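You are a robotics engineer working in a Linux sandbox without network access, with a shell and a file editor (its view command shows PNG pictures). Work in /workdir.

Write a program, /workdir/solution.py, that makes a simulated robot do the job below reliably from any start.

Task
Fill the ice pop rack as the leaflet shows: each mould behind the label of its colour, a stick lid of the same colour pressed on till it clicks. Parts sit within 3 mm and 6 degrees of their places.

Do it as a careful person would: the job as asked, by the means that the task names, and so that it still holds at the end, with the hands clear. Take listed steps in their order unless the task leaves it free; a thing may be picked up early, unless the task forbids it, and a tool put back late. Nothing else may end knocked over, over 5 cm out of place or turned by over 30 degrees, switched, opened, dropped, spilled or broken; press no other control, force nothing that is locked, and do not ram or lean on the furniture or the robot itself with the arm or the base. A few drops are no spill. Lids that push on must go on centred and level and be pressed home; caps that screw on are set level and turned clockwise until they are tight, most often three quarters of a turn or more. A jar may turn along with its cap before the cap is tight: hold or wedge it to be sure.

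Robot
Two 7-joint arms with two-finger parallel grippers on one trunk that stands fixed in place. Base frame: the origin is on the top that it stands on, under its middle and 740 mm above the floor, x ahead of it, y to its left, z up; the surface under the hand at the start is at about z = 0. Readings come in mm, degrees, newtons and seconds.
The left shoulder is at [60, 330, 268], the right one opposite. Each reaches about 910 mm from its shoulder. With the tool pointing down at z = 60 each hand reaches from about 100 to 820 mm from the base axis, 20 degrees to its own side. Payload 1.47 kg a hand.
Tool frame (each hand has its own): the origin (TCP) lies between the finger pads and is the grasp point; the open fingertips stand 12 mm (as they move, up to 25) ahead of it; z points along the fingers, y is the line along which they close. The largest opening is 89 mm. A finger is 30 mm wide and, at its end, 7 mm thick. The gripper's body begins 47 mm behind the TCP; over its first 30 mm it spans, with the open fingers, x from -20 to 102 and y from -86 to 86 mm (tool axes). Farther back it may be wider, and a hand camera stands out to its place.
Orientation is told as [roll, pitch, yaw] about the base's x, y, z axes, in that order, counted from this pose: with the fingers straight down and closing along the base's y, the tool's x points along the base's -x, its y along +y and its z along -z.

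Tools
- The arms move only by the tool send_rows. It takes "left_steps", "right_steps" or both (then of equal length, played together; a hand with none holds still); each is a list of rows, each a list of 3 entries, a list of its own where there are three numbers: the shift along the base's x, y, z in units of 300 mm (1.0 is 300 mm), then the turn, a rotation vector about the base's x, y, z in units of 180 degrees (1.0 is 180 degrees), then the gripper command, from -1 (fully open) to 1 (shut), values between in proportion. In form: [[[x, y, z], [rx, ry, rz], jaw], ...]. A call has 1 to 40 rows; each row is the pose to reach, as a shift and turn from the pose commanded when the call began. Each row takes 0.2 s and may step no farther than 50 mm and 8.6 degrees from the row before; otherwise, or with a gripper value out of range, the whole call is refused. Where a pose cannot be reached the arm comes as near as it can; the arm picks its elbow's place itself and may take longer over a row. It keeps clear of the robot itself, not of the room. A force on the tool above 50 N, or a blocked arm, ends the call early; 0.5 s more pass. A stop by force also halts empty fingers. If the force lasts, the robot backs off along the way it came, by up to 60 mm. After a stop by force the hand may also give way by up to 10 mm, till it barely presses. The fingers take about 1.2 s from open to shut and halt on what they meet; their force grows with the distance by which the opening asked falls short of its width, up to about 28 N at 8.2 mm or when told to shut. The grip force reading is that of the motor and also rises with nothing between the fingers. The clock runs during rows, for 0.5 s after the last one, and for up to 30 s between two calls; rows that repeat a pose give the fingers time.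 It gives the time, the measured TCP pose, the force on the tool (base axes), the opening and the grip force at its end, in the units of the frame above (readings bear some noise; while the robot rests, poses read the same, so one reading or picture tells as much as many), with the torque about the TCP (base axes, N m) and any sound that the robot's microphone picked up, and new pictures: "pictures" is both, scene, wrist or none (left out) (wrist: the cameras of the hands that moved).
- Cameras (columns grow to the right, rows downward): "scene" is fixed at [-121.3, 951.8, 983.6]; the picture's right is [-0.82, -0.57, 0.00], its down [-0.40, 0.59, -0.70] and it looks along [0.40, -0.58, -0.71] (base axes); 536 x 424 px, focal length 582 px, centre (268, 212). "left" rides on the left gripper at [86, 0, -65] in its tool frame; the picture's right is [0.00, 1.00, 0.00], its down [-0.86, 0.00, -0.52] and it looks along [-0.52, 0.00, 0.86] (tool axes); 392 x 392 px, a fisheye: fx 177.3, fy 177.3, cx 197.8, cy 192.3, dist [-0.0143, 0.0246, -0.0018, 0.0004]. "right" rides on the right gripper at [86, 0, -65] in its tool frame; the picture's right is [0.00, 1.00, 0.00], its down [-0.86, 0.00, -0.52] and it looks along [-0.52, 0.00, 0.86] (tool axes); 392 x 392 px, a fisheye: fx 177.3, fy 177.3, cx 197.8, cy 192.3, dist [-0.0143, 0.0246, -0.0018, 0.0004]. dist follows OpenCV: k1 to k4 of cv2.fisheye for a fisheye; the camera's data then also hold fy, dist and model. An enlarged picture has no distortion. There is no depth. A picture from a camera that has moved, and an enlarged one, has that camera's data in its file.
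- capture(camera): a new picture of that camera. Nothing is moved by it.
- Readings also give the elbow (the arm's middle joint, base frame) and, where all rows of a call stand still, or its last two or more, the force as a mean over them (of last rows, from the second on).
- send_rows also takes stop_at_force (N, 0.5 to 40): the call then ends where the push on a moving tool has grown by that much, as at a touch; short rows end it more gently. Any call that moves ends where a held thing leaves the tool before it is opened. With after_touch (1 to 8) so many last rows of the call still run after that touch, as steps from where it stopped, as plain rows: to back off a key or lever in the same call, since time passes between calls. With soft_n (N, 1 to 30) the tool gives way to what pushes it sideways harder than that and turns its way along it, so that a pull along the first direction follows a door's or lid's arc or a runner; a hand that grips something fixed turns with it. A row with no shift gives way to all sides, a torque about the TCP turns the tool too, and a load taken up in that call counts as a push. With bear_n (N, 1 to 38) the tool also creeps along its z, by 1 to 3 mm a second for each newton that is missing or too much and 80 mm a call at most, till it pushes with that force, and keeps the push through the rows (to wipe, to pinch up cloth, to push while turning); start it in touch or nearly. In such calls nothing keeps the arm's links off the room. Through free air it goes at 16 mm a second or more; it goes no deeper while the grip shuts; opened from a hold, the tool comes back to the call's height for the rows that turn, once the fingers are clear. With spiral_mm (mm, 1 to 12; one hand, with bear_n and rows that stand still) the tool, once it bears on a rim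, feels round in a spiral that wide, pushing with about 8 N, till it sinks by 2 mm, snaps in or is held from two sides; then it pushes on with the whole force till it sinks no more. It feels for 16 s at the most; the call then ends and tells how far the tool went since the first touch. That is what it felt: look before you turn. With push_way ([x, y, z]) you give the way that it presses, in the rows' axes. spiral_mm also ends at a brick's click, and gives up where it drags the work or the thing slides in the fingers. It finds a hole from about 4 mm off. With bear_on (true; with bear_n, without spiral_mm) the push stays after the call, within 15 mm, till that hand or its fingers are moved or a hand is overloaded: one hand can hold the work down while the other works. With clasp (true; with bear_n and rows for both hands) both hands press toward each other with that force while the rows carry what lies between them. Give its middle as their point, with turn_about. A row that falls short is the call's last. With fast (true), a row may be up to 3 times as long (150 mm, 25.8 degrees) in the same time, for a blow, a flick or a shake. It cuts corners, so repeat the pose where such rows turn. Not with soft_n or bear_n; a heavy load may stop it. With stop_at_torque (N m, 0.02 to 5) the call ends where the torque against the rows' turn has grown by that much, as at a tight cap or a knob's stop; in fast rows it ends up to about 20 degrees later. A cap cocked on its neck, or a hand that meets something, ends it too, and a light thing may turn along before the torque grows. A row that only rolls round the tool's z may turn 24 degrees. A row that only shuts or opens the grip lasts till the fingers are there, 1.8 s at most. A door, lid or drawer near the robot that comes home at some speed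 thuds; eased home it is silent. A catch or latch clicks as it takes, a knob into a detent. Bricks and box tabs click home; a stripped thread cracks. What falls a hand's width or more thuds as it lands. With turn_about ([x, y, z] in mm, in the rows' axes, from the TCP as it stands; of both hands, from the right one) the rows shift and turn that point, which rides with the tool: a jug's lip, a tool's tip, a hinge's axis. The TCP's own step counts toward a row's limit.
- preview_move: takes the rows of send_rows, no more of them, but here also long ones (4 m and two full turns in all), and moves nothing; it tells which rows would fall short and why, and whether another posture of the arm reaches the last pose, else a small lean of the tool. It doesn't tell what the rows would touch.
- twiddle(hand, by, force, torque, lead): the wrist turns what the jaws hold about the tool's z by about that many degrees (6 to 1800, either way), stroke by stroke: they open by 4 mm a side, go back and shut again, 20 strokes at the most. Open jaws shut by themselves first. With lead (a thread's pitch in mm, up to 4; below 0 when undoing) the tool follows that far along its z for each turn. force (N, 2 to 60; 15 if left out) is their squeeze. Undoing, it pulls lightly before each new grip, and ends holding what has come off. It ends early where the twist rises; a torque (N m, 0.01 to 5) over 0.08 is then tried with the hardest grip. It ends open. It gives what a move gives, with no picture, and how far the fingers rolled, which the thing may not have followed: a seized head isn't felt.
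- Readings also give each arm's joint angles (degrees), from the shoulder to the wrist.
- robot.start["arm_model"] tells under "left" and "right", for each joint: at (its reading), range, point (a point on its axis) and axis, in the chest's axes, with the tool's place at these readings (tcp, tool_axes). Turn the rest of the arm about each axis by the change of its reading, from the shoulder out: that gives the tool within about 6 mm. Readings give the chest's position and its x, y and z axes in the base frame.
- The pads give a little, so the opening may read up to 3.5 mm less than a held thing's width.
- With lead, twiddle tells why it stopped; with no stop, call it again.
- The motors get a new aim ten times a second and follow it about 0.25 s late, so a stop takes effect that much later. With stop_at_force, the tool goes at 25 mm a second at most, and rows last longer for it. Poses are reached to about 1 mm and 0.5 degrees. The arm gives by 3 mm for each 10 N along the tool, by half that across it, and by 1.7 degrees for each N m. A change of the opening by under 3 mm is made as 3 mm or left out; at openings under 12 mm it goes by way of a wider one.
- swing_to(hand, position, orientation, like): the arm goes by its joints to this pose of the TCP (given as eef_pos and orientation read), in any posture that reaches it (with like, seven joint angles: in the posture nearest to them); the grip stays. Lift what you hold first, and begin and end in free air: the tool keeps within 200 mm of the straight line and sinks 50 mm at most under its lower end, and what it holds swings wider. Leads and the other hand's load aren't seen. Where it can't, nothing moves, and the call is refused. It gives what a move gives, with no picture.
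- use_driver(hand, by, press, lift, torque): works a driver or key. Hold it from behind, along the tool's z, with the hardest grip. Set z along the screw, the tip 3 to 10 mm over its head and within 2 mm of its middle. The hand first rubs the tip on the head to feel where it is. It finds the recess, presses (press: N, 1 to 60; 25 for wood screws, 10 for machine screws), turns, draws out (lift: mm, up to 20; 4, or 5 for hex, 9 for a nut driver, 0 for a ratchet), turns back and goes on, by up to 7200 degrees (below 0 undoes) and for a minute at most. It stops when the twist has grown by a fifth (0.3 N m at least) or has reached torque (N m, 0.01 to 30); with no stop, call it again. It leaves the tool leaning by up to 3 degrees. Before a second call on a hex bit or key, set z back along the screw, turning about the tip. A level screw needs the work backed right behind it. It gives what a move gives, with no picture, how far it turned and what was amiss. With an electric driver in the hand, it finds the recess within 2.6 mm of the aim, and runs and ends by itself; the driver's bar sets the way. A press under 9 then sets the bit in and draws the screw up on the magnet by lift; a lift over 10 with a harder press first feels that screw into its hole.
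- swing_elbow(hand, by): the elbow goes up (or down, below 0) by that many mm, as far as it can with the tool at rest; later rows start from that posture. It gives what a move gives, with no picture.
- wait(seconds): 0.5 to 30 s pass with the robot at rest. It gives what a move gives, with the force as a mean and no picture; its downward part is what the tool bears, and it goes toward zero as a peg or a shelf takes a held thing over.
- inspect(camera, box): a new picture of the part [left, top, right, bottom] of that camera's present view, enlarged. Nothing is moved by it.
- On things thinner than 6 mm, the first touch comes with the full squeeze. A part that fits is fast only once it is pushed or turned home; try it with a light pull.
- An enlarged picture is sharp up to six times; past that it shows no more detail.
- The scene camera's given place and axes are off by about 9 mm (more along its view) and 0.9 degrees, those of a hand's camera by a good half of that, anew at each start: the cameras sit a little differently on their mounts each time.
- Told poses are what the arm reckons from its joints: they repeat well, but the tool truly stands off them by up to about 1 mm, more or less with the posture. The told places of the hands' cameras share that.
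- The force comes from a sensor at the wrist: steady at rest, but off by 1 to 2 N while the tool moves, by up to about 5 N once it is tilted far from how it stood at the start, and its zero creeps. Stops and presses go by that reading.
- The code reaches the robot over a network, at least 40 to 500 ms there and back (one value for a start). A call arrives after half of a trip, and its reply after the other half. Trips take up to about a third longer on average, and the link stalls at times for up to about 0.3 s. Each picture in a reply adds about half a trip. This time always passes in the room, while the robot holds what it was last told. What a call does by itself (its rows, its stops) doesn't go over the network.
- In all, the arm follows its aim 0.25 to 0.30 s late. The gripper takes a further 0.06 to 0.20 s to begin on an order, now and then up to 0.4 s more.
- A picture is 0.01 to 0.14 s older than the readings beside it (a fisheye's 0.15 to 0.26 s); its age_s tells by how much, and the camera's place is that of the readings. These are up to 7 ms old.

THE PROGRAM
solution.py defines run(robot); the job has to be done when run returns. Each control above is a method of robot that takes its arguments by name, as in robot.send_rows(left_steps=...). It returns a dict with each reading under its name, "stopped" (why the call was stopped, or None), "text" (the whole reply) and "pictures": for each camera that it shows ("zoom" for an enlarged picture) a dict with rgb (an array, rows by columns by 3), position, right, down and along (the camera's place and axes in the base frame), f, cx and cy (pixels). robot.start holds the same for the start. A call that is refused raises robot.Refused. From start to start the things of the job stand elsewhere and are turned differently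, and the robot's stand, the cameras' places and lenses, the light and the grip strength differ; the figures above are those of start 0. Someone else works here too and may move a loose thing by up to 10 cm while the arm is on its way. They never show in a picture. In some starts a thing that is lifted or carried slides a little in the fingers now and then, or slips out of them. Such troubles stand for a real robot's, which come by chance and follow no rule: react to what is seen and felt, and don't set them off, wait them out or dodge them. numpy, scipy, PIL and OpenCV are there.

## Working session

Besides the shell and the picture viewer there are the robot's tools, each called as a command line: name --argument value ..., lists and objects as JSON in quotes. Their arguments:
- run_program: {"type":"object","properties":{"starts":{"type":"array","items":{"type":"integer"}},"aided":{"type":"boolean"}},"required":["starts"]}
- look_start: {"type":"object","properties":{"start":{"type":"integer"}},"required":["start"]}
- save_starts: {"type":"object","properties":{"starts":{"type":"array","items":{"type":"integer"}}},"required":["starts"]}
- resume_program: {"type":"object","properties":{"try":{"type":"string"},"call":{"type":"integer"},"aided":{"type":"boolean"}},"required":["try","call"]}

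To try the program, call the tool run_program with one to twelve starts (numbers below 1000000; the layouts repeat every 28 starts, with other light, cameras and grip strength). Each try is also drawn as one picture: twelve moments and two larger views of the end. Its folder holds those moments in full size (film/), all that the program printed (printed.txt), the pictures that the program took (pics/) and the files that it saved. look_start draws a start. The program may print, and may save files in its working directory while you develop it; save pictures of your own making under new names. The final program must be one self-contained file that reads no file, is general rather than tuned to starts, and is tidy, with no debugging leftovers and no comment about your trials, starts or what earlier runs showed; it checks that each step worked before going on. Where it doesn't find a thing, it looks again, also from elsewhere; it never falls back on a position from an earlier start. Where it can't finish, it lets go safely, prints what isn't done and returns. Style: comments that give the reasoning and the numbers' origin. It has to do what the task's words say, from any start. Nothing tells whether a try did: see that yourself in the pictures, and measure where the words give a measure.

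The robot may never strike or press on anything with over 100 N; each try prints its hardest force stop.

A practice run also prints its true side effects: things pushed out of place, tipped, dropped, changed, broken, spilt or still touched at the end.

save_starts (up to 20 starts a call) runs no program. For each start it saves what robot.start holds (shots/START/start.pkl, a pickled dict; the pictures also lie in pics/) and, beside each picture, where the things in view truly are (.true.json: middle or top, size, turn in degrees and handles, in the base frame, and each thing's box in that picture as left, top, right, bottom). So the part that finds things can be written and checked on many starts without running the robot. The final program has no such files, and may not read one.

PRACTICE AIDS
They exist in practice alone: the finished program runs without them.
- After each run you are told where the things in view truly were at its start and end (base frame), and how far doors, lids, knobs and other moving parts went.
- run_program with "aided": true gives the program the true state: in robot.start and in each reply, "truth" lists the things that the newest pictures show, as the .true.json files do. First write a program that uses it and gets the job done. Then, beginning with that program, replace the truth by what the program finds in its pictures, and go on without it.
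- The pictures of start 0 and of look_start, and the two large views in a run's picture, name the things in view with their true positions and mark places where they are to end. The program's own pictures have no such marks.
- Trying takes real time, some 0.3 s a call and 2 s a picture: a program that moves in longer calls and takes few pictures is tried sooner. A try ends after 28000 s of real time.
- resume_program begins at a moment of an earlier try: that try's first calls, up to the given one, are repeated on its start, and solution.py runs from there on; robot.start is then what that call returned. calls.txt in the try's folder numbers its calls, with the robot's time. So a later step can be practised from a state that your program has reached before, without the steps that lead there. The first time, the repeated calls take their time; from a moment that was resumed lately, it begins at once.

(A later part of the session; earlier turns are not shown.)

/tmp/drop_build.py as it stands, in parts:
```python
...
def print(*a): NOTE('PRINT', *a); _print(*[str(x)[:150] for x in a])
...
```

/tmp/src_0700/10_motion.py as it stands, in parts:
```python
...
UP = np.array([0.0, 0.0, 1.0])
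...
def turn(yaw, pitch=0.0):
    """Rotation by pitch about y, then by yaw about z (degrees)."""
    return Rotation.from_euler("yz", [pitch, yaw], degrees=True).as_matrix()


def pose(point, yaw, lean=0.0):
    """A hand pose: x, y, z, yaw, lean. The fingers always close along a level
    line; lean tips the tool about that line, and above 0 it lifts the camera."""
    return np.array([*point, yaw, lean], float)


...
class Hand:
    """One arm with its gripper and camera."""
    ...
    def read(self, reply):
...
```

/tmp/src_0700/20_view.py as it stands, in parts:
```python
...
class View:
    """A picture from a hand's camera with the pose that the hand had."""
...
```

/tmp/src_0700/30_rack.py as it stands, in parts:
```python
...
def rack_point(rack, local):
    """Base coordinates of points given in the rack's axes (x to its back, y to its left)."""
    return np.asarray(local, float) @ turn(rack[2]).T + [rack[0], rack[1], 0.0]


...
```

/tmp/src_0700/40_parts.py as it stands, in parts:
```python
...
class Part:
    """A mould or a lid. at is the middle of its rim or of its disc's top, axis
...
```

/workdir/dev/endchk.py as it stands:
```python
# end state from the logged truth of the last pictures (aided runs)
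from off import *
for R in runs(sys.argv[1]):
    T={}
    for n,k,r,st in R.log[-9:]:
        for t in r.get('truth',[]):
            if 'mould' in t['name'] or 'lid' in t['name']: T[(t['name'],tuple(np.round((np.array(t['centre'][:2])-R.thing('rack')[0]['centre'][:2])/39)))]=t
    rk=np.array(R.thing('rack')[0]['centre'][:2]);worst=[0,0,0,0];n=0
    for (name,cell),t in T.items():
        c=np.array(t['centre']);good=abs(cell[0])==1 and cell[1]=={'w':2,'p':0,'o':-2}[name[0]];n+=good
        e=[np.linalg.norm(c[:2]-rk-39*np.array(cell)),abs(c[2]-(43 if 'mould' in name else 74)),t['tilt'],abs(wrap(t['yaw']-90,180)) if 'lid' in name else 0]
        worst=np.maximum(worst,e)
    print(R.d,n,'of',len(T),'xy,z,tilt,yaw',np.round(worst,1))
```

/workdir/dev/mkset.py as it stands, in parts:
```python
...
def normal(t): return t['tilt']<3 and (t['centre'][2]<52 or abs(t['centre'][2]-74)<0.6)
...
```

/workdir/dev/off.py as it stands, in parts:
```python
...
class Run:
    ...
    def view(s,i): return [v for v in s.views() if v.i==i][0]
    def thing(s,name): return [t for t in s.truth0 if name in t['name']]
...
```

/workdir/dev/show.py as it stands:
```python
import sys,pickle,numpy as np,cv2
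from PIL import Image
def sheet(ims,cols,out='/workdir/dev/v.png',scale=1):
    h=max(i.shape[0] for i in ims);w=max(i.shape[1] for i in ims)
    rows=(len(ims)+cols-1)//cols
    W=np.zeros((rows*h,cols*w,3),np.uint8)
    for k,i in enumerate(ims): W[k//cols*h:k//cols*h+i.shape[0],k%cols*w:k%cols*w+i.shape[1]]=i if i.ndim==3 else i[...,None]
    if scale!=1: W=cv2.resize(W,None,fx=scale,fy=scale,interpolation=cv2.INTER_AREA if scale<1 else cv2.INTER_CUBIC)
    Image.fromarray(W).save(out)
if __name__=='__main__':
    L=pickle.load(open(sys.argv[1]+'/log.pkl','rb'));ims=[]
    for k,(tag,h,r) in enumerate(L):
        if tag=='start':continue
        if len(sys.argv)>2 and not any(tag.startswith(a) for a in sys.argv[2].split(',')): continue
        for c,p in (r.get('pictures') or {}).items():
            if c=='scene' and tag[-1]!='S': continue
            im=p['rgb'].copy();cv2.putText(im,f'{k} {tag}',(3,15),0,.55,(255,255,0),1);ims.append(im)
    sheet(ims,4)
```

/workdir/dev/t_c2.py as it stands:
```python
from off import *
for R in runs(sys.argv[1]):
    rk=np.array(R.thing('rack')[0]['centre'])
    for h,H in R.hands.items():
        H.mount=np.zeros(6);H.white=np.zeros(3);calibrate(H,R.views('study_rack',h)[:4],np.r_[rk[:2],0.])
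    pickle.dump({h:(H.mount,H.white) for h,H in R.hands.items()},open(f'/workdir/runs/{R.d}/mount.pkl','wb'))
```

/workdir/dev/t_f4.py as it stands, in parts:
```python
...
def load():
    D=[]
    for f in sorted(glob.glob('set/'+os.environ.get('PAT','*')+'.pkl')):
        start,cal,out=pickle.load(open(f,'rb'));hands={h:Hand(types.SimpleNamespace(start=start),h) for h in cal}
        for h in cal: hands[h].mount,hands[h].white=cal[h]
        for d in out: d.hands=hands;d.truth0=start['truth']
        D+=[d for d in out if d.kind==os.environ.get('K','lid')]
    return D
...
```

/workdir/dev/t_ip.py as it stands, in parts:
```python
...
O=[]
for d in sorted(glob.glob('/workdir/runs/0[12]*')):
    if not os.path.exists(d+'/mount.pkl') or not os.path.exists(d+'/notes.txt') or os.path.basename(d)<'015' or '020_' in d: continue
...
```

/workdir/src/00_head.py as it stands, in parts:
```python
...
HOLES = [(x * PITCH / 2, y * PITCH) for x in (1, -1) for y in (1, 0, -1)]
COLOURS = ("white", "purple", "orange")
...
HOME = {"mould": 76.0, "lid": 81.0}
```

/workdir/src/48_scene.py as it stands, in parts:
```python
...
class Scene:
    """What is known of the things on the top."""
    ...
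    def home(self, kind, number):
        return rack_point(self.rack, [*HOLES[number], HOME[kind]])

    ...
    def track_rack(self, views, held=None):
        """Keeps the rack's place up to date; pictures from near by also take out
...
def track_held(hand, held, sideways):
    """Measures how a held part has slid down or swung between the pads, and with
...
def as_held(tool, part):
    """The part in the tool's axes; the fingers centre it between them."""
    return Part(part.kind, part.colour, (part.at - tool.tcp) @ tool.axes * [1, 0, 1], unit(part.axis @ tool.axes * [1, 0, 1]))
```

run_program --starts '[77,78,79,81,82,83]' --aided true

```text
start 77: the program ran to its end; ended at 1320 s after 558 calls; force stops 0; side effects: none; picture: runs/025_start77/film.png
truly, at the start (base frame, mm): white ice pop mould middle [466.0, 165.0, 34.0], turned -64.0 degrees; white ice pop mould middle [158.0, 245.0, 34.0], turned -115.0 degrees; purple ice pop mould middle [275.0, 201.0, 34.0], turned -124.0 degrees; purple ice pop mould middle [368.0, 248.0, 34.0], turned -66.0 degrees; orange ice pop mould middle [240.0, 297.0, 34.0], turned -93.0 degrees; orange ice pop mould middle [240.0, 403.0, 34.0], turned -89.0 degrees; white stick lid middle [241.0, -346.0, 51.0], turned -90.0 degrees; white stick lid middle [315.0, -215.0, 51.0], turned -90.0 degrees; purple stick lid middle [316.0, -345.0, 51.0], turned -90.0 degrees; purple stick lid middle [241.0, -281.0, 51.0], turned -90.0 degrees; orange stick lid middle [240.0, -216.0, 51.0], turned -90.0 degrees; orange stick lid middle [316.0, -280.0, 51.0], turned -90.0 degrees; leaflet middle [553.0, -117.0, 133.0], turned -101.0 degrees; stick drainer middle [278.0, -280.0, 27.0], turned -90.0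 degrees; ice pop rack middle [310.0, 0.0, 25.0], turned -90.0 degrees
truly, at the end (base frame, mm): white ice pop mould middle [349.0, 78.0, 43.0], turned -58.0 degrees; white ice pop mould middle [271.0, 78.0, 43.0], turned -139.0 degrees; purple ice pop mould middle [271.0, -1.0, 43.0], turned -40.0 degrees; purple ice pop mould middle [348.0, 0.0, 43.0], turned -72.0 degrees; orange ice pop mould middle [271.0, -78.0, 43.0], turned -123.0 degrees; orange ice pop mould middle [349.0, -78.0, 43.0], turned 74.0 degrees; white stick lid middle [271.0, 78.0, 74.0], turned -90.0 degrees; white stick lid middle [349.0, 78.0, 74.0], turned -90.0 degrees; purple stick lid middle [348.0, 0.0, 74.0], turned -90.0 degrees; purple stick lid middle [271.0, -1.0, 74.0], turned -90.0 degrees; orange stick lid middle [271.0, -78.0, 74.0], turned -90.0 degrees; orange stick lid middle [349.0, -78.0, 74.0], turned -90.0 degrees; stick drainer middle [277.0, -281.0, 27.0], turned -90.0 degrees
the left hand stopped: INJECTED the held thing left the tool; trying again
the left hand stopped: INJECTED the held thing left the tool; trying again
the right hand stopped: INJECTED the held thing left the tool; trying again
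the right hand stopped: stopped in row 10 (right hand): the force on the tool changed by as much as was asked; the commanded pose now lies on the row'
the right hand stopped: stopped in row 10 (right hand): the force on the tool changed by as much as was asked; the commanded pose now lies on the row'
the right hand stopped: INJECTED the held thing left the tool; trying again
all done: six moulds are in place with their lids clicked on

start 78: the program ran to its end; ended at 2030 s after 776 calls; force stops 0; side effects: none; picture: runs/025_start78/film.png
truly, at the start (base frame, mm): white ice pop mould middle [319.0, 219.0, 34.0], turned -164.0 degrees; white ice pop mould middle [211.0, 347.0, 34.0], turned 10.0 degrees; purple ice pop mould middle [135.0, 161.0, 34.0], turned -104.0 degrees; purple ice pop mould middle [247.0, 138.0, 34.0], turned -112.0 degrees; orange ice pop mould middle [167.0, 261.0, 34.0], turned -15.0 degrees; orange ice pop mould middle [352.0, 311.0, 34.0], turned -97.0 degrees; white stick lid middle [211.0, -367.0, 51.0], turned -87.0 degrees; white stick lid middle [279.0, -234.0, 51.0], turned -87.0 degrees; purple stick lid middle [286.0, -363.0, 51.0], turned -87.0 degrees; purple stick lid middle [207.0, -302.0, 51.0], turned -87.0 degrees; orange stick lid middle [204.0, -238.0, 51.0], turned -87.0 degrees; orange stick lid middle [282.0, -298.0, 51.0], turned -87.0 degrees; leaflet middle [491.0, 3.0, 133.0], turned -99.0 degrees; ice pop rack middle [260.0, -50.0, 25.0], turned -90.0 degrees; stick drainer middle [245.0, -300.0, 27.0], turned -87.0 degrees
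truly, at the end (base frame, mm): white ice pop mould middle [299.0, 28.0, 43.0], turned -163.0 degrees; white ice pop mould middle [221.0, 27.0, 43.0], turned 43.0 degrees; purple ice pop mould middle [221.0, -50.0, 43.0], turned -107.0 degrees; purple ice pop mould middle [298.0, -50.0, 43.0], turned -106.0 degrees; orange ice pop mould middle [221.0, -128.0, 43.0], turned -47.0 degrees; orange ice pop mould middle [299.0, -128.0, 43.0], turned 136.0 degrees; white stick lid middle [221.0, 27.0, 74.0], turned -90.0 degrees; white stick lid middle [299.0, 28.0, 74.0], turned -91.0 degrees; purple stick lid middle [298.0, -50.0, 74.0], turned -90.0 degrees; purple stick lid middle [221.0, -50.0, 74.0], turned -90.0 degrees; orange stick lid middle [221.0, -128.0, 74.0], turned -90.0 degrees; orange stick lid middle [299.0, -128.0, 74.0], turned -90.0 degrees; stick drainer middle [244.0, -301.0, 27.0], turned -87.0 degrees
the left hand stopped: INJECTED the held thing left the tool; trying again
the left hand stopped: INJECTED the held thing left the tool; trying again
the right hand can't look at [195. 310.]; trying again
the right hand can't look at [195. 310.]; trying again
the right hand can't look at [195. 310.]; trying again
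the right hand can't look at [194. 310.]; trying again
the right hand can't look at [194. 310.]; trying again
the right hand can't look at [194. 310.]; trying again
the right hand can't look at [195. 310.]; trying again
the right hand can't look at [194. 310.]; trying again
the right hand can't look at [194. 310.]; trying again
the right hand can't look at [194. 310.]; trying again
the right hand can't look at [194. 310.]; trying again
the right hand stopped: INJECTED the held thing left the tool; trying again
the right hand stopped: INJECTED the held thing left the tool; trying again
all done: six moulds are in place with their lids clicked on

start 79: the program ran to its end; ended at 1306 s after 496 calls; force stops 0; side effects: none; picture: runs/025_start79/film.png
truly, at the start (base frame, mm): white ice pop mould middle [475.0, 238.0, 34.0], turned -111.0 degrees; white ice pop mould middle [275.0, 396.0, 34.0], turned -115.0 degrees; purple ice pop mould middle [239.0, 162.0, 34.0], turned -88.0 degrees; purple ice pop mould middle [333.0, 189.0, 34.0], turned -76.0 degrees; orange ice pop mould middle [230.0, 285.0, 34.0], turned -55.0 degrees; orange ice pop mould middle [403.0, 314.0, 34.0], turned -83.0 degrees; white stick lid middle [382.0, -346.0, 51.0], turned -73.0 degrees; white stick lid middle [415.0, -199.0, 51.0], turned -73.0 degrees; purple stick lid middle [454.0, -323.0, 51.0], turned -73.0 degrees; purple stick lid middle [363.0, -284.0, 51.0], turned -73.0 degrees; orange stick lid middle [344.0, -222.0, 51.0], turned -73.0 degrees; orange stick lid middle [435.0, -261.0, 51.0], turned -73.0 degrees; stick drainer middle [399.0, -272.0, 27.0], turned -73.0 degrees; ice pop rack middle [310.0, 0.0, 25.0], turned -90.0 degrees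; leaflet middle [656.0, -116.0, 133.0], turned -88.0 degrees
truly, at the end (base frame, mm): white ice pop mould middle [349.0, 79.0, 43.0], turned -104.0 degrees; white ice pop mould middle [271.0, 78.0, 43.0], turned -112.0 degrees; purple ice pop mould middle [270.0, -1.0, 43.0], turned -94.0 degrees; purple ice pop mould middle [348.0, 0.0, 43.0], turned 58.0 degrees; orange ice pop mould middle [272.0, -79.0, 43.0], turned -108.0 degrees; orange ice pop mould middle [349.0, -77.0, 43.0], turned -91.0 degrees; white stick lid middle [349.0, 79.0, 74.0], turned -90.0 degrees; white stick lid middle [271.0, 78.0, 74.0], turned -90.0 degrees; purple stick lid middle [270.0, -1.0, 74.0], turned 90.0 degrees; purple stick lid middle [348.0, 0.0, 74.0], turned -90.0 degrees; orange stick lid middle [349.0, -77.0, 74.0], turned -90.0 degrees; orange stick lid middle [272.0, -79.0, 74.0], turned 90.0 degrees; stick drainer middle [398.0, -271.0, 27.0], turned -72.0 degrees
the left hand stopped: INJECTED the held thing left the tool; trying again
the left hand stopped: INJECTED the held thing left the tool; trying again
the right hand stopped: INJECTED the held thing left the tool; trying again
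the right hand stopped: INJECTED the held thing left the tool; trying again
all done: six moulds are in place with their lids clicked on

start 81: the program ran to its end; ended at 1316 s after 494 calls; force stops 0; side effects: none; picture: runs/025_start81/film.png
truly, at the start (base frame, mm): white ice pop mould middle [450.0, 294.0, 34.0], turned -72.0 degrees; white ice pop mould middle [276.0, 400.0, 34.0], turned -65.0 degrees; purple ice pop mould middle [231.0, 197.0, 34.0], turned -97.0 degrees; purple ice pop mould middle [446.0, 172.0, 34.0], turned -60.0 degrees; orange ice pop mould middle [308.0, 248.0, 34.0], turned -85.0 degrees; orange ice pop mould middle [462.0, 374.0, 34.0], turned -76.0 degrees; white stick lid middle [192.0, -321.0, 51.0], turned -120.0 degrees; white stick lid middle [322.0, -246.0, 51.0], turned -120.0 degrees; purple stick lid middle [257.0, -358.0, 51.0], turned -120.0 degrees; purple stick lid middle [225.0, -264.0, 51.0], turned -120.0 degrees; orange stick lid middle [258.0, -208.0, 51.0], turned -120.0 degrees; orange stick lid middle [290.0, -302.0, 51.0], turned -120.0 degrees; leaflet middle [674.0, 102.0, 133.0], turned -95.0 degrees; ice pop rack middle [310.0, 0.0, 25.0], turned -90.0 degrees; stick drainer middle [257.0, -283.0, 27.0], turned -120.0 degrees
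truly, at the end (base frame, mm): white ice pop mould middle [349.0, 77.0, 43.0], turned -74.0 degrees; white ice pop mould middle [271.0, 78.0, 43.0], turned -162.0 degrees; purple ice pop mould middle [271.0, 0.0, 43.0], turned 30.0 degrees; purple ice pop mould middle [349.0, -1.0, 43.0], turned -69.0 degrees; orange ice pop mould middle [348.0, -78.0, 43.0], turned -87.0 degrees; orange ice pop mould middle [271.0, -78.0, 43.0], turned -73.0 degrees; white stick lid middle [271.0, 78.0, 74.0], turned -91.0 degrees; white stick lid middle [349.0, 77.0, 74.0], turned -90.0 degrees; purple stick lid middle [271.0, 0.0, 74.0], turned -90.0 degrees; orange stick lid middle [348.0, -78.0, 74.0], turned -90.0 degrees; stick drainer middle [257.0, -284.0, 27.0], turned -120.0 degrees
the left hand stopped: INJECTED the held thing left the tool; trying again
the left hand stopped: INJECTED the held thing left the tool; trying again
the right hand stopped: INJECTED the held thing left the tool; trying again
the right hand stopped: INJECTED the held thing left the tool; trying again
all done: six moulds are in place with their lids clicked on

start 82: the program ran to its end; ended at 1481 s after 621 calls; force stops 0; side effects: none; picture: runs/025_start82/film.png
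truly, at the start (base frame, mm): white ice pop mould middle [401.0, 265.0, 34.0], turned -96.0 degrees; white ice pop mould middle [298.0, 347.0, 34.0], turned 85.0 degrees; purple ice pop mould middle [254.0, 177.0, 34.0], turned -72.0 degrees; purple ice pop mould middle [377.0, 191.0, 34.0], turned -84.0 degrees; orange ice pop mould middle [145.0, 209.0, 34.0], turned 109.0 degrees; orange ice pop mould middle [406.0, 329.0, 34.0], turned -83.0 degrees; white stick lid middle [234.0, -311.0, 51.0], turned -107.0 degrees; white stick lid middle [344.0, -209.0, 51.0], turned -107.0 degrees; purple stick lid middle [305.0, -333.0, 51.0], turned -107.0 degrees; purple stick lid middle [253.0, -249.0, 51.0], turned -107.0 degrees; orange stick lid middle [272.0, -187.0, 51.0], turned -107.0 degrees; orange stick lid middle [325.0, -271.0, 51.0], turned -107.0 degrees; leaflet middle [593.0, 70.0, 133.0], turned -87.0 degrees; stick drainer middle [289.0, -260.0, 27.0], turned -107.0 degrees; ice pop rack middle [310.0, 0.0, 25.0], turned -90.0 degrees
truly, at the end (base frame, mm): white ice pop mould middle [349.0, 78.0, 43.0], turned -105.0 degrees; white ice pop mould middle [270.0, 78.0, 43.0], turned 87.0 degrees; purple ice pop mould middle [271.0, -1.0, 43.0], turned -75.0 degrees; purple ice pop mould middle [348.0, 0.0, 43.0], turned 134.0 degrees; orange ice pop mould middle [271.0, -79.0, 44.0], turned -180.0 degrees; orange ice pop mould middle [348.0, -78.0, 43.0], turned -79.0 degrees; white stick lid middle [270.0, 78.0, 74.0], turned -90.0 degrees; white stick lid middle [349.0, 78.0, 74.0], turned -89.0 degrees; purple stick lid middle [348.0, 0.0, 74.0], turned -90.0 degrees; purple stick lid middle [271.0, -1.0, 74.0], turned -90.0 degrees; orange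 stick lid middle [271.0, -77.0, 75.0], turned -90.0 degrees; orange stick lid middle [348.0, -78.0, 74.0], turned -90.0 degrees; stick drainer middle [287.0, -260.0, 27.0], turned -107.0 degrees
the left hand stopped: INJECTED the held thing left the tool; trying again
the left hand stopped: stopped in row 7 (left hand): the held thing left the tool; the commanded pose is now the measured one; trying again
the left hand stopped: INJECTED the held thing left the tool; trying again
the right hand stopped: INJECTED the held thing left the tool; trying again
the right hand stopped: INJECTED the held thing left the tool; trying again
the right hand stopped: fell short; trying again
the right hand stopped: stopped in row 36 (right hand): the held thing left the tool; the commanded pose is now the measured one; trying again
all done: six moulds are in place with their lids clicked on

start 83: the program ran to its end; ended at 1378 s after 594 calls; force stops 0; side effects: none; picture: runs/025_start83/film.png
truly, at the start (base frame, mm): white ice pop mould middle [463.0, 272.0, 34.0], turned -77.0 degrees; white ice pop mould middle [176.0, 368.0, 34.0], turned -76.0 degrees; purple ice pop mould middle [244.0, 296.0, 34.0], turned -89.0 degrees; purple ice pop mould middle [365.0, 275.0, 34.0], turned -58.0 degrees; orange ice pop mould middle [385.0, 351.0, 34.0], turned -61.0 degrees; orange ice pop mould middle [391.0, 483.0, 34.0], turned -88.0 degrees; white stick lid middle [212.0, -228.0, 51.0], turned -87.0 degrees; white stick lid middle [281.0, -95.0, 51.0], turned -87.0 degrees; purple stick lid middle [287.0, -225.0, 51.0], turned -87.0 degrees; purple stick lid middle [209.0, -163.0, 51.0], turned -87.0 degrees; orange stick lid middle [206.0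, -98.0, 51.0], turned -87.0 degrees; orange stick lid middle [284.0, -160.0, 51.0], turned -87.0 degrees; stick drainer middle [246.0, -162.0, 27.0], turned -87.0 degrees; ice pop rack middle [310.0, 100.0, 25.0], turned -90.0 degrees; leaflet middle [672.0, 201.0, 133.0], turned -83.0 degrees
truly, at the end (base frame, mm): white ice pop mould middle [349.0, 177.0, 43.0], turned -81.0 degrees; white ice pop mould middle [271.0, 177.0, 43.0], turned 37.0 degrees; purple ice pop mould middle [271.0, 100.0, 43.0], turned -67.0 degrees; purple ice pop mould middle [349.0, 100.0, 43.0], turned -54.0 degrees; orange ice pop mould middle [349.0, 21.0, 43.0], turned 72.0 degrees; white stick lid middle [271.0, 177.0, 74.0], turned -90.0 degrees; white stick lid middle [349.0, 177.0, 74.0], turned -90.0 degrees; purple stick lid middle [349.0, 100.0, 74.0], turned -90.0 degrees; purple stick lid middle [271.0, 100.0, 74.0], turned 90.0 degrees; orange stick lid middle [271.0, 21.0, 74.0], turned -89.0 degrees; orange stick lid middle [349.0, 21.0, 74.0], turned -90.0 degrees; stick drainer middle [246.0, -162.0, 27.0], turned -87.0 degrees
the left hand stopped: INJECTED the held thing left the tool; trying again
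the left hand stopped: INJECTED the held thing left the tool; trying again
the purple mould doesn't sit in its place; trying again
the right hand stopped: INJECTED the held thing left the tool; trying again
the right hand stopped: INJECTED the held thing left the tool; trying again
all done: six moulds are in place with their lids clicked on
```

```bash
cd /workdir/dev && python3 endchk.py '025*' | cut -c1-100; f(){ awk -F'[# ]' -v a=$2 -v b=$3 '$2>=a && $2<=b' ../runs/025_start$1/notes.txt | grep -v "  seen\| rack \[\|'insert', 'advance'\] stopped\| strays " | cut -c1-120 | sed 's/np.float64//g'; }; echo 78; grep -n "measured\|can't\| grasp " ../runs/025_start78/notes.txt | cut -d: -f2 | cut -c1-90 | awk '!s[$2 $4 $5]++ || /grasp/' | sed -n 4,14p; echo 83; n=$(grep "doesn't sit" ../runs/025_start83/notes.txt | cut -d' ' -f1 | tr -d '#'); f 83 $((n-26)) $((n+22)); echo 82; grep "in place mould 5\|in place lid 5" ../runs/025_start82/notes.txt; n=$(grep "in place mould 5" ../runs/025_start82/notes.txt | tail -1| cut -d' ' -f1 | tr -d '#'); f 82 $((n-14)) $n
```

```text
025_start77 12 of 12 xy,z,tilt,yaw [1. 0. 0. 0.]
025_start78 12 of 12 xy,z,tilt,yaw [1. 0. 0. 1.]
025_start79 12 of 12 xy,z,tilt,yaw [1.4 0.  0.  0. ]
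025_start81 12 of 12 xy,z,tilt,yaw [1. 0. 0. 1.]
025_start82 12 of 12 xy,z,tilt,yaw [1. 1. 5. 1.]
025_start83 12 of 12 xy,z,tilt,yaw [1. 0. 1. 1.]
78
#84 measured the orange mould [244.1 334.5  21.7] [-0.98  0.17  0.07] 0.7
#95 grasp the orange mould [267.6 330.2  32.6 169.9  -5. ]
#113 grasp the orange mould [303.1 188.3  34.2 270.2  35. ]
#133 grasp the orange mould [330.1 190.   72.2  91.3   0. ]
#152 grasp the white mould [211.4 347.   72.2 159.5 -15. ]
#184 measured the white mould [162.5 320.   22.1] [-0.95  0.3   0.06] 0.73
#200 PRINT the right hand can't look at [195. 310.]; trying again
#459 grasp the purple mould [135.5 159.9  72.7  94.8 -10. ]
#477 grasp the orange mould [168.5 256.9  71.4 126.6 -20. ]
#494 grasp the orange lid [ 282.  -298.3   85.9  -90.     0. ]
#516 grasp the purple lid [ 285.5 -363.1   85.9  -90.     0. ]
83
#226    t=570.7 ['_move', 'insert'] stopped in row 10 (left hand): the force on the tool changed by as muc 
#226 touch 0.3 [ 0.2 -0.3 -0.1] 41.5
#228 in place mould 3 1 white 0.67 0.84 [-0.5 -0.9 -0. ]
#234 grasp the purple mould [245.4 294.7  72.7 111.7 -10. ]
#237 gap 41.1
#240 held [2. 0. 0.] 0.86 0.98 [-1.4  0.9  6.4] [-0.19  0.   -0.98]
#241 held [2.  1.5 0. ] 0.84 0.98 [-1.6  0.9  6.5] [-0.19 -0.   -0.98]
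#244    t=607.8 ['_move', 'insert'] stopped in row 11 (left hand): the force on the tool changed by as muc 
#244 touch -1.8 [-0.3  0.2  0.3] 38.4
#246 in place mould 4 1 nothing
#252 in place mould 4 3 nothing
#252 PRINT the purple mould doesn't sit in its place; trying again
#272 measured the purple mould [274.9 137.5  90.4] [0.07 0.75 0.66] 0.71
82
#275 in place mould 5 1 orange 0.95 0.9 [-0.2 -1.  -0. ]
#568 in place lid 5 1 orange 0.9 0.9 [-0.   1.8  0. ]
#620 in place lid 5 3 orange 0.8 0.86 [0.2 1.4 1.4]
#261 measured the orange mould [349.8 220.   65.5] [-0.  0.  1.] 0.73
#263 grasp the orange mould [349.8 220.   71.6  92.    0. ]
#266 gap 41.6
#269 held [ 2.  -1.5  0. ] 0.94 1.0 [-1.1 -0.   3.8] [-0.02  0.   -1.  ]
#270 held [2.  1.5 0. ] 0.93 1.0 [-1.9  0.   4.6] [-0.01  0.   -1.  ]
#273    t=669.3 ['_move', 'insert'] stopped in row 9 (left hand): the force on the tool changed by as much 
#273 touch 0.0 [0.1 0.9 0.9] 41.6
#275 in place mould 5 1 orange 0.95 0.9 [-0.2 -1.  -0. ]
```

```bash
cd /workdir/dev && OMP_NUM_THREADS=1 python3 - <<'E'
from off import *
R=Run('025_start83');rk=np.array(R.thing('rack')[0]['centre'][:2]);print('rack',rk)
for i in range(236,247):
    n,k,r,st=R.log[i]
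    if n!='send_rows': continue
    T=[t for t in r.get('truth',[]) if t['name'].startswith('purple ice')];tcp=np.array(r['left_eef_pos'])
    t=min(T,key=lambda t:np.linalg.norm(t['centre']-tcp)) if T else {}
    print(i,len(k['left_steps']),r['left_eef_pos'],r['left_orientation'],r['left_wrist_force'],r['left_finger_gap'],r['left_finger_force'],*([t.get('centre'),t.get('tilt')] if r.get('pictures') else []))
print([l.strip() for l in open('/workdir/runs/025_start83/notes.txt') if l.startswith(('#240 rack','#241 rack'))])
ims=[R.view(i).rgb[110:310,98:298] for i in (236,240,241,246)]
R=Run('025_start82');last=None
for i,(n,k,r,st) in enumerate(R.log):
    for t in r.get('truth',[]):
        if t['name'].startswith('orange ice') and abs(t['centre'][0]-271)<9 and abs(t['centre'][1]+78)<9 and t['tilt']!=last: print(i,st[1:3],t['centre'],t['tilt']);last=t['tilt']
sheet(ims,4,scale=1.6)
E
awk -F'[# ]' '$2>=548 && $2<=568' ../runs/025_start82/notes.txt | grep -v "  seen\| rack \[\| strays " | cut -c1-110
```

```text
rack [310. 100.]
236 10 [244.7, 294.5, 72.7] [-1.1, -9.9, 111.7] [0.1, -0.2, 0.0] 59.8 0.1 [244.0, 296.0, 34.0] 0
237 1 [244.7, 294.4, 73.0] [-1.1, -9.9, 111.7] [0.1, -0.4, 0.3] 41.1 26.2
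239 28 [244.6, 294.8, 165.0] [-1.1, -9.9, 111.7] [0.1, -0.3, -0.3] 41.1 26.0
240 14 [272.3, 97.3, 164.3] [-1.1, -9.9, 90.4] [0.0, -0.2, -0.1] 40.8 24.7 [272.0, 99.0, 125.0] 0
241 5 [271.2, 96.9, 132.3] [-1.0, -10.7, 90.0] [0.1, -0.2, -0.4] 40.8 25.2 [271.0, 99.0, 93.0] 1
242 1 [271.3, 95.3, 132.3] [-1.0, -10.7, 90.0] [0.2, -0.5, -0.2] 40.8 24.8
243 9 [272.0, 96.3, 91.6] [-1.0, -11.3, 90.6] [0.1, -0.4, -0.3] 38.4 26.1
244 11 [270.9, 95.4, 80.3] [-1.0, -11.3, 90.1] [-0.3, 0.2, 0.3] 38.4 25.6
245 1 [271.8, 96.3, 80.1] [-1.0, -11.3, 90.1] [-0.1, -0.2, -0.3] 60.5 0.1
246 8 [270.4, 87.8, 149.7] [-1.0, -11.3, 90.1] [0.2, -0.5, -0.3] 60.5 0.1 [272.0, 114.0, 68.0] 48
['#240 rack [310.5, 99.0, 0.3] [0.78]', '#241 rack [310.4, 98.9, 0.2] [0.65]']
269 ['_move', 'go'] [271.0, -78.0, 127.0] 0
270 ['_move', 'go'] [272.0, -78.0, 92.0] 1
272 ['_move', 'insert'] [271.0, -80.0, 53.0] 0
538 ['_move', 'insert'] [272.0, -78.0, 43.0] 1
539 ['_move', 'grip'] [271.0, -78.0, 43.0] 0
552 ['_move', 'grip'] [270.0, -78.0, 44.0] 3
554 ['_move', 'go'] [270.0, -77.0, 43.0] 0
561 ['_move', 'press'] [271.0, -77.0, 43.0] 1
562 ['_move', 'press'] [271.0, -77.0, 43.0] 2
563 ['_move', 'press'] [271.0, -77.0, 44.0] 4
565 ['_move', 'press'] [272.0, -78.0, 44.0] 6
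589 ['_move', 'press'] [271.0, -79.0, 44.0] 5
#549 grasp the orange lid [ 270.8  -81.3  118.3 -159.     0. ]
#552 gap 7.2
#555 held [4. 3. 0.] 0.84 0.94 [-0.4 -0.3 36.3] [-0.09  0.   -1.  ]
#556 held [0. 0. 0.] 0.86 0.94 [ 0.3 -0.2 35.3] [-0.09 -0.   -1.  ]
#559    t=1350.4 ['_move', 'insert'] stopped in row 7 (right hand): the force on the tool changed by as muc 
#559 touch 3.3 [ 0.8 -0.2  0.5] 6.8
#565    t=1360.3 ['_move', 'press'] None snap
#565 pressed [-1.48  1.03 16.94] snap [1.8 3.6 8.9]
#568 in place lid 5 1 orange 0.9 0.9 [-0.   1.8  0. ]
```

View /workdir/dev/v.png

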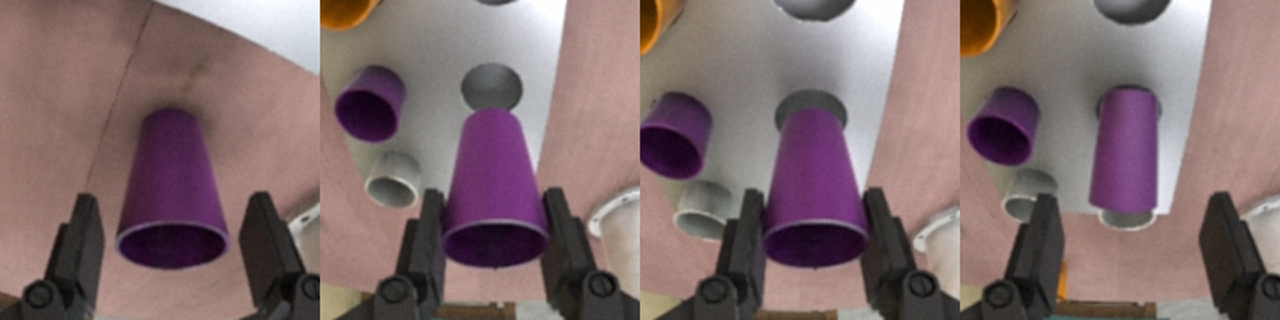

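```bash
cd /workdir/dev && export OMP_NUM_THREADS=1; python3 t_c2.py '025*' && cat > mkjoint.py <<'E'
# last looks before a descent, with the truth
from off import *
N=types.SimpleNamespace;out=[]
for d in sorted(glob.glob('/workdir/runs/0[12]*')):
    if not os.path.exists(d+'/mount.pkl') or not os.path.exists(d+'/notes.txt') or '/020_' in d: continue
    R=Run(os.path.basename(d));s=R.log[0][2]
    if not R.truth0: continue
    start={k:v for k,v in s.items() if k!='truth'};start['pictures']={h:{k:v for k,v in s['pictures'][h].items() if k!='rgb'} for h in('left','right')}
    I={int(l.split()[0][1:]) for l in open(d+'/notes.txt') if len(l.split())>2 and l.split()[1]=='held'};rack=R.thing('rack')[0]
    for i,(n,k,r,st) in enumerate(R.log):
        rack=([t for t in r.get('truth',[]) if 'rack' in t['name']]+[rack])[0]
        if i not in I or not r.get('pictures'): continue
        h,p=list(r['pictures'].items())[0];H=R.hands[h];H.read(r);kind='mould' if H.gap>25 else 'lid'
        T=[t for t in r['truth'] if kind in t['name']]
        if not T: continue
        t=min(T,key=lambda t:np.linalg.norm(t['centre']-H.tcp-35*H.axes[:,2]))
        if t['tilt']>0 or np.linalg.norm(t['centre']-H.tcp)>60 or t['centre'][2]>(105 if kind=='mould' else 150): continue
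        rk=np.array([*rack['centre'][:2],rack['yaw']+90]);holes=rack_point(rk,np.c_[HOLES,np.zeros(6)])[:,:2];num=np.linalg.norm(holes-t['centre'][:2],axis=1).argmin()
        order=(0,1,2,3,4,5) if kind=='mould' else (2,1,0,5,4,3);before=set(order[:order.index(num)])
        out.append(N(run=R.d,i=i,h=h,p=p,read={k:v for k,v in r.items() if k.startswith(h)},start=start,cal=(H.mount,H.white),kind=kind,t=t,rack=rk,num=num,placed={'mould':before,'lid':set()} if kind=='mould' else {'mould':set(range(6)),'lid':before}))
    del R
pickle.dump(out,open('joint.pkl','wb'));print(len(out))
E
timeout 500 python3 mkjoint.py; cat > t_j.py <<'E'
from off import *
import off
from multiprocessing import Pool
off.NOTE=lambda *a:None;cv2.setNumThreads(1)
for f in os.environ.get('X','').split(','):
    if f: exec(open(f).read(),off.__dict__)
KIND=os.environ.get('KIND','mould');SIDE=int(os.environ.get('SIDE',1));OFF=float(os.environ.get('OFF',0))
D=[d for d in pickle.load(open('joint.pkl','rb')) if d.kind==KIND][::int(os.environ.get('EVERY',1))]
def one(k):
    d=D[k];H=Hand(types.SimpleNamespace(start=d.start),d.h);H.read(d.read);H.mount,H.white=d.cal;H.aim=pose(H.tcp,H.angles[2],H.angles[1]);H.view=View(d.p,H)
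    rng=np.random.default_rng(k);true=np.array(d.t['centre'])+[0,0,33.3 if KIND=='mould' else 7.8]
    held=as_held(H,Part(KIND,d.t['name'].split()[0],true));held.at[0]+=rng.normal(0,0.7)+OFF*rng.choice([-1,1])
    S=off.Scene([H]);S.rack=d.rack+rng.normal(0,[.6,.6,.2]);S.placed=d.placed;S.labels=list(COLOURS)
    for _ in range(2): S.track_rack([H.view],held);off.track_held(H,held,SIDE)
    L=67 if KIND=='mould' else 8;lv=turn(H.angles[2]);hole=rack_point(d.rack,[*HOLES[d.num],HOME[KIND]])
    eb=(H.tcp+H.axes@(held.at-L*held.axis)-(true-L*UP))@lv;er=(S.home(KIND,d.num)-hole)@lv
    return eb[0],er[0],eb[0]-er[0],eb[1],er[1],eb[1]-er[1],np.hypot(*(eb-er)[:2])
with Pool(2) as P: E=np.array(P.map(one,range(len(D)),4))
W=np.array(['white' in d.t['name'] for d in D])
for nm,m in (('white',W),('other',~W)):
    e=E[m];print(nm,m.sum(),'x held,rack,joint mean',e.mean(0)[:3].round(1),'sd',e.std(0)[:3].round(2),'| y mean',e.mean(0)[3:6].round(1),'sd',e.std(0)[3:6].round(2),'| r p90,p98,max',np.percentile(e[:,6],[90,98,100]).round(1))
E
echo free; python3 t_j.py; echo tight; SIDE=0 python3 t_j.py; echo lid; KIND=lid SIDE=0 python3 t_j.py
```

```text
477
free
white 85 x held,rack,joint mean [ 0.3  0.3 -0. ] sd [1.04 0.42 1.08] | y mean [-0.1  0.2 -0.3] sd [0.4  0.4  0.48] | r p90,p98,max [1.8 2.4 3.3]
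other 146 x held,rack,joint mean [ 0.1  0.4 -0.3] sd [0.67 0.46 0.72] | y mean [-0.1  0.  -0.1] sd [0.46 0.44 0.48] | r p90,p98,max [1.3 1.8 2.1]
tight
white 85 x held,rack,joint mean [-0.3  0.3 -0.6] sd [0.63 0.42 0.76] | y mean [-0.1  0.2 -0.3] sd [0.4  0.4  0.47] | r p90,p98,max [1.7 2.6 2.8]
other 146 x held,rack,joint mean [-0.4  0.4 -0.8] sd [0.48 0.46 0.6 ] | y mean [-0.1  0.  -0.1] sd [0.46 0.44 0.48] | r p90,p98,max [1.6 2.2 2.4]
lid
white 79 x held,rack,joint mean [-0.   0.4 -0.5] sd [0.65 0.56 0.83] | y mean [-0.  -0.3  0.3] sd [0.36 0.47 0.56] | r p90,p98,max [1.8 2.4 2.6]
other 167 x held,rack,joint mean [-0.   0.4 -0.4] sd [0.64 0.56 0.84] | y mean [-0.  -0.2  0.2] sd [0.37 0.4  0.47] | r p90,p98,max [1.6 2.3 2.9]
```

```bash
cd /workdir && ls && ls src dev && wc -l src/*.py && cat dev/final.sh dev/mk.sh
```

```text
__pycache__
dev
pics
runs
shots
solution.py
src
src_v1
start0
dev:
base.py
cam0.py
drop.py
drop0.py
drops.py
endchk.py
final.sh
fit0.py
held.pkl
hook.py
joint.pkl
lastpics.py
lg.py
m0.png
m12.png
m16.png
m20.png
m24.png
m4.png
m8.png
mk.sh
mkheld.py
mkjoint.py
mkset.py
mont.py
moved.py
off.py
pp.py
set
show.py
side.py
skel.py
sum.py
t_b.py
t_bf.py
t_c2.py
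t_c3.py
t_cal.py
t_col.py
t_f.py
t_f2.py
t_f3.py
t_f4.py
t_g.py
t_h.py
t_h3.py
t_held.py
t_ip.py
t_j.py
t_k.py
t_m.py
t_o.py
t_p.py
t_s.py
t_st.py
t_w.py
t_w2.py
t_x.py
t_y.py
tr.py
v.png
v1.png

src:
00_head.py
10_motion.py
20_view.py
30_rack.py
40_parts.py
45_fallen.py
48_scene.py
50_job.py
   37 src/00_head.py
  177 src/10_motion.py
  180 src/20_view.py
   78 src/30_rack.py
  177 src/40_parts.py
  110 src/45_fallen.py
  232 src/48_scene.py
  512 src/50_job.py
 1503 total
#!/bin/bash
cd /workdir; cat src/*.py | grep -v '^ *NOTE(' | python3 -c "
import sys,re
s=sys.stdin.read()
s=re.sub(r'\n+(# -{20,} [^\n]*)\n+',r'\n\n\n\1\n\n',s)
sys.stdout.write(s)" > solution.py; python3 -m py_compile solution.py && wc solution.py; grep -c NOTE solution.py
#!/bin/bash
cd /workdir; cat src/*.py dev/hook.py > solution.py; python3 -m py_compile solution.py && wc -l solution.py
```

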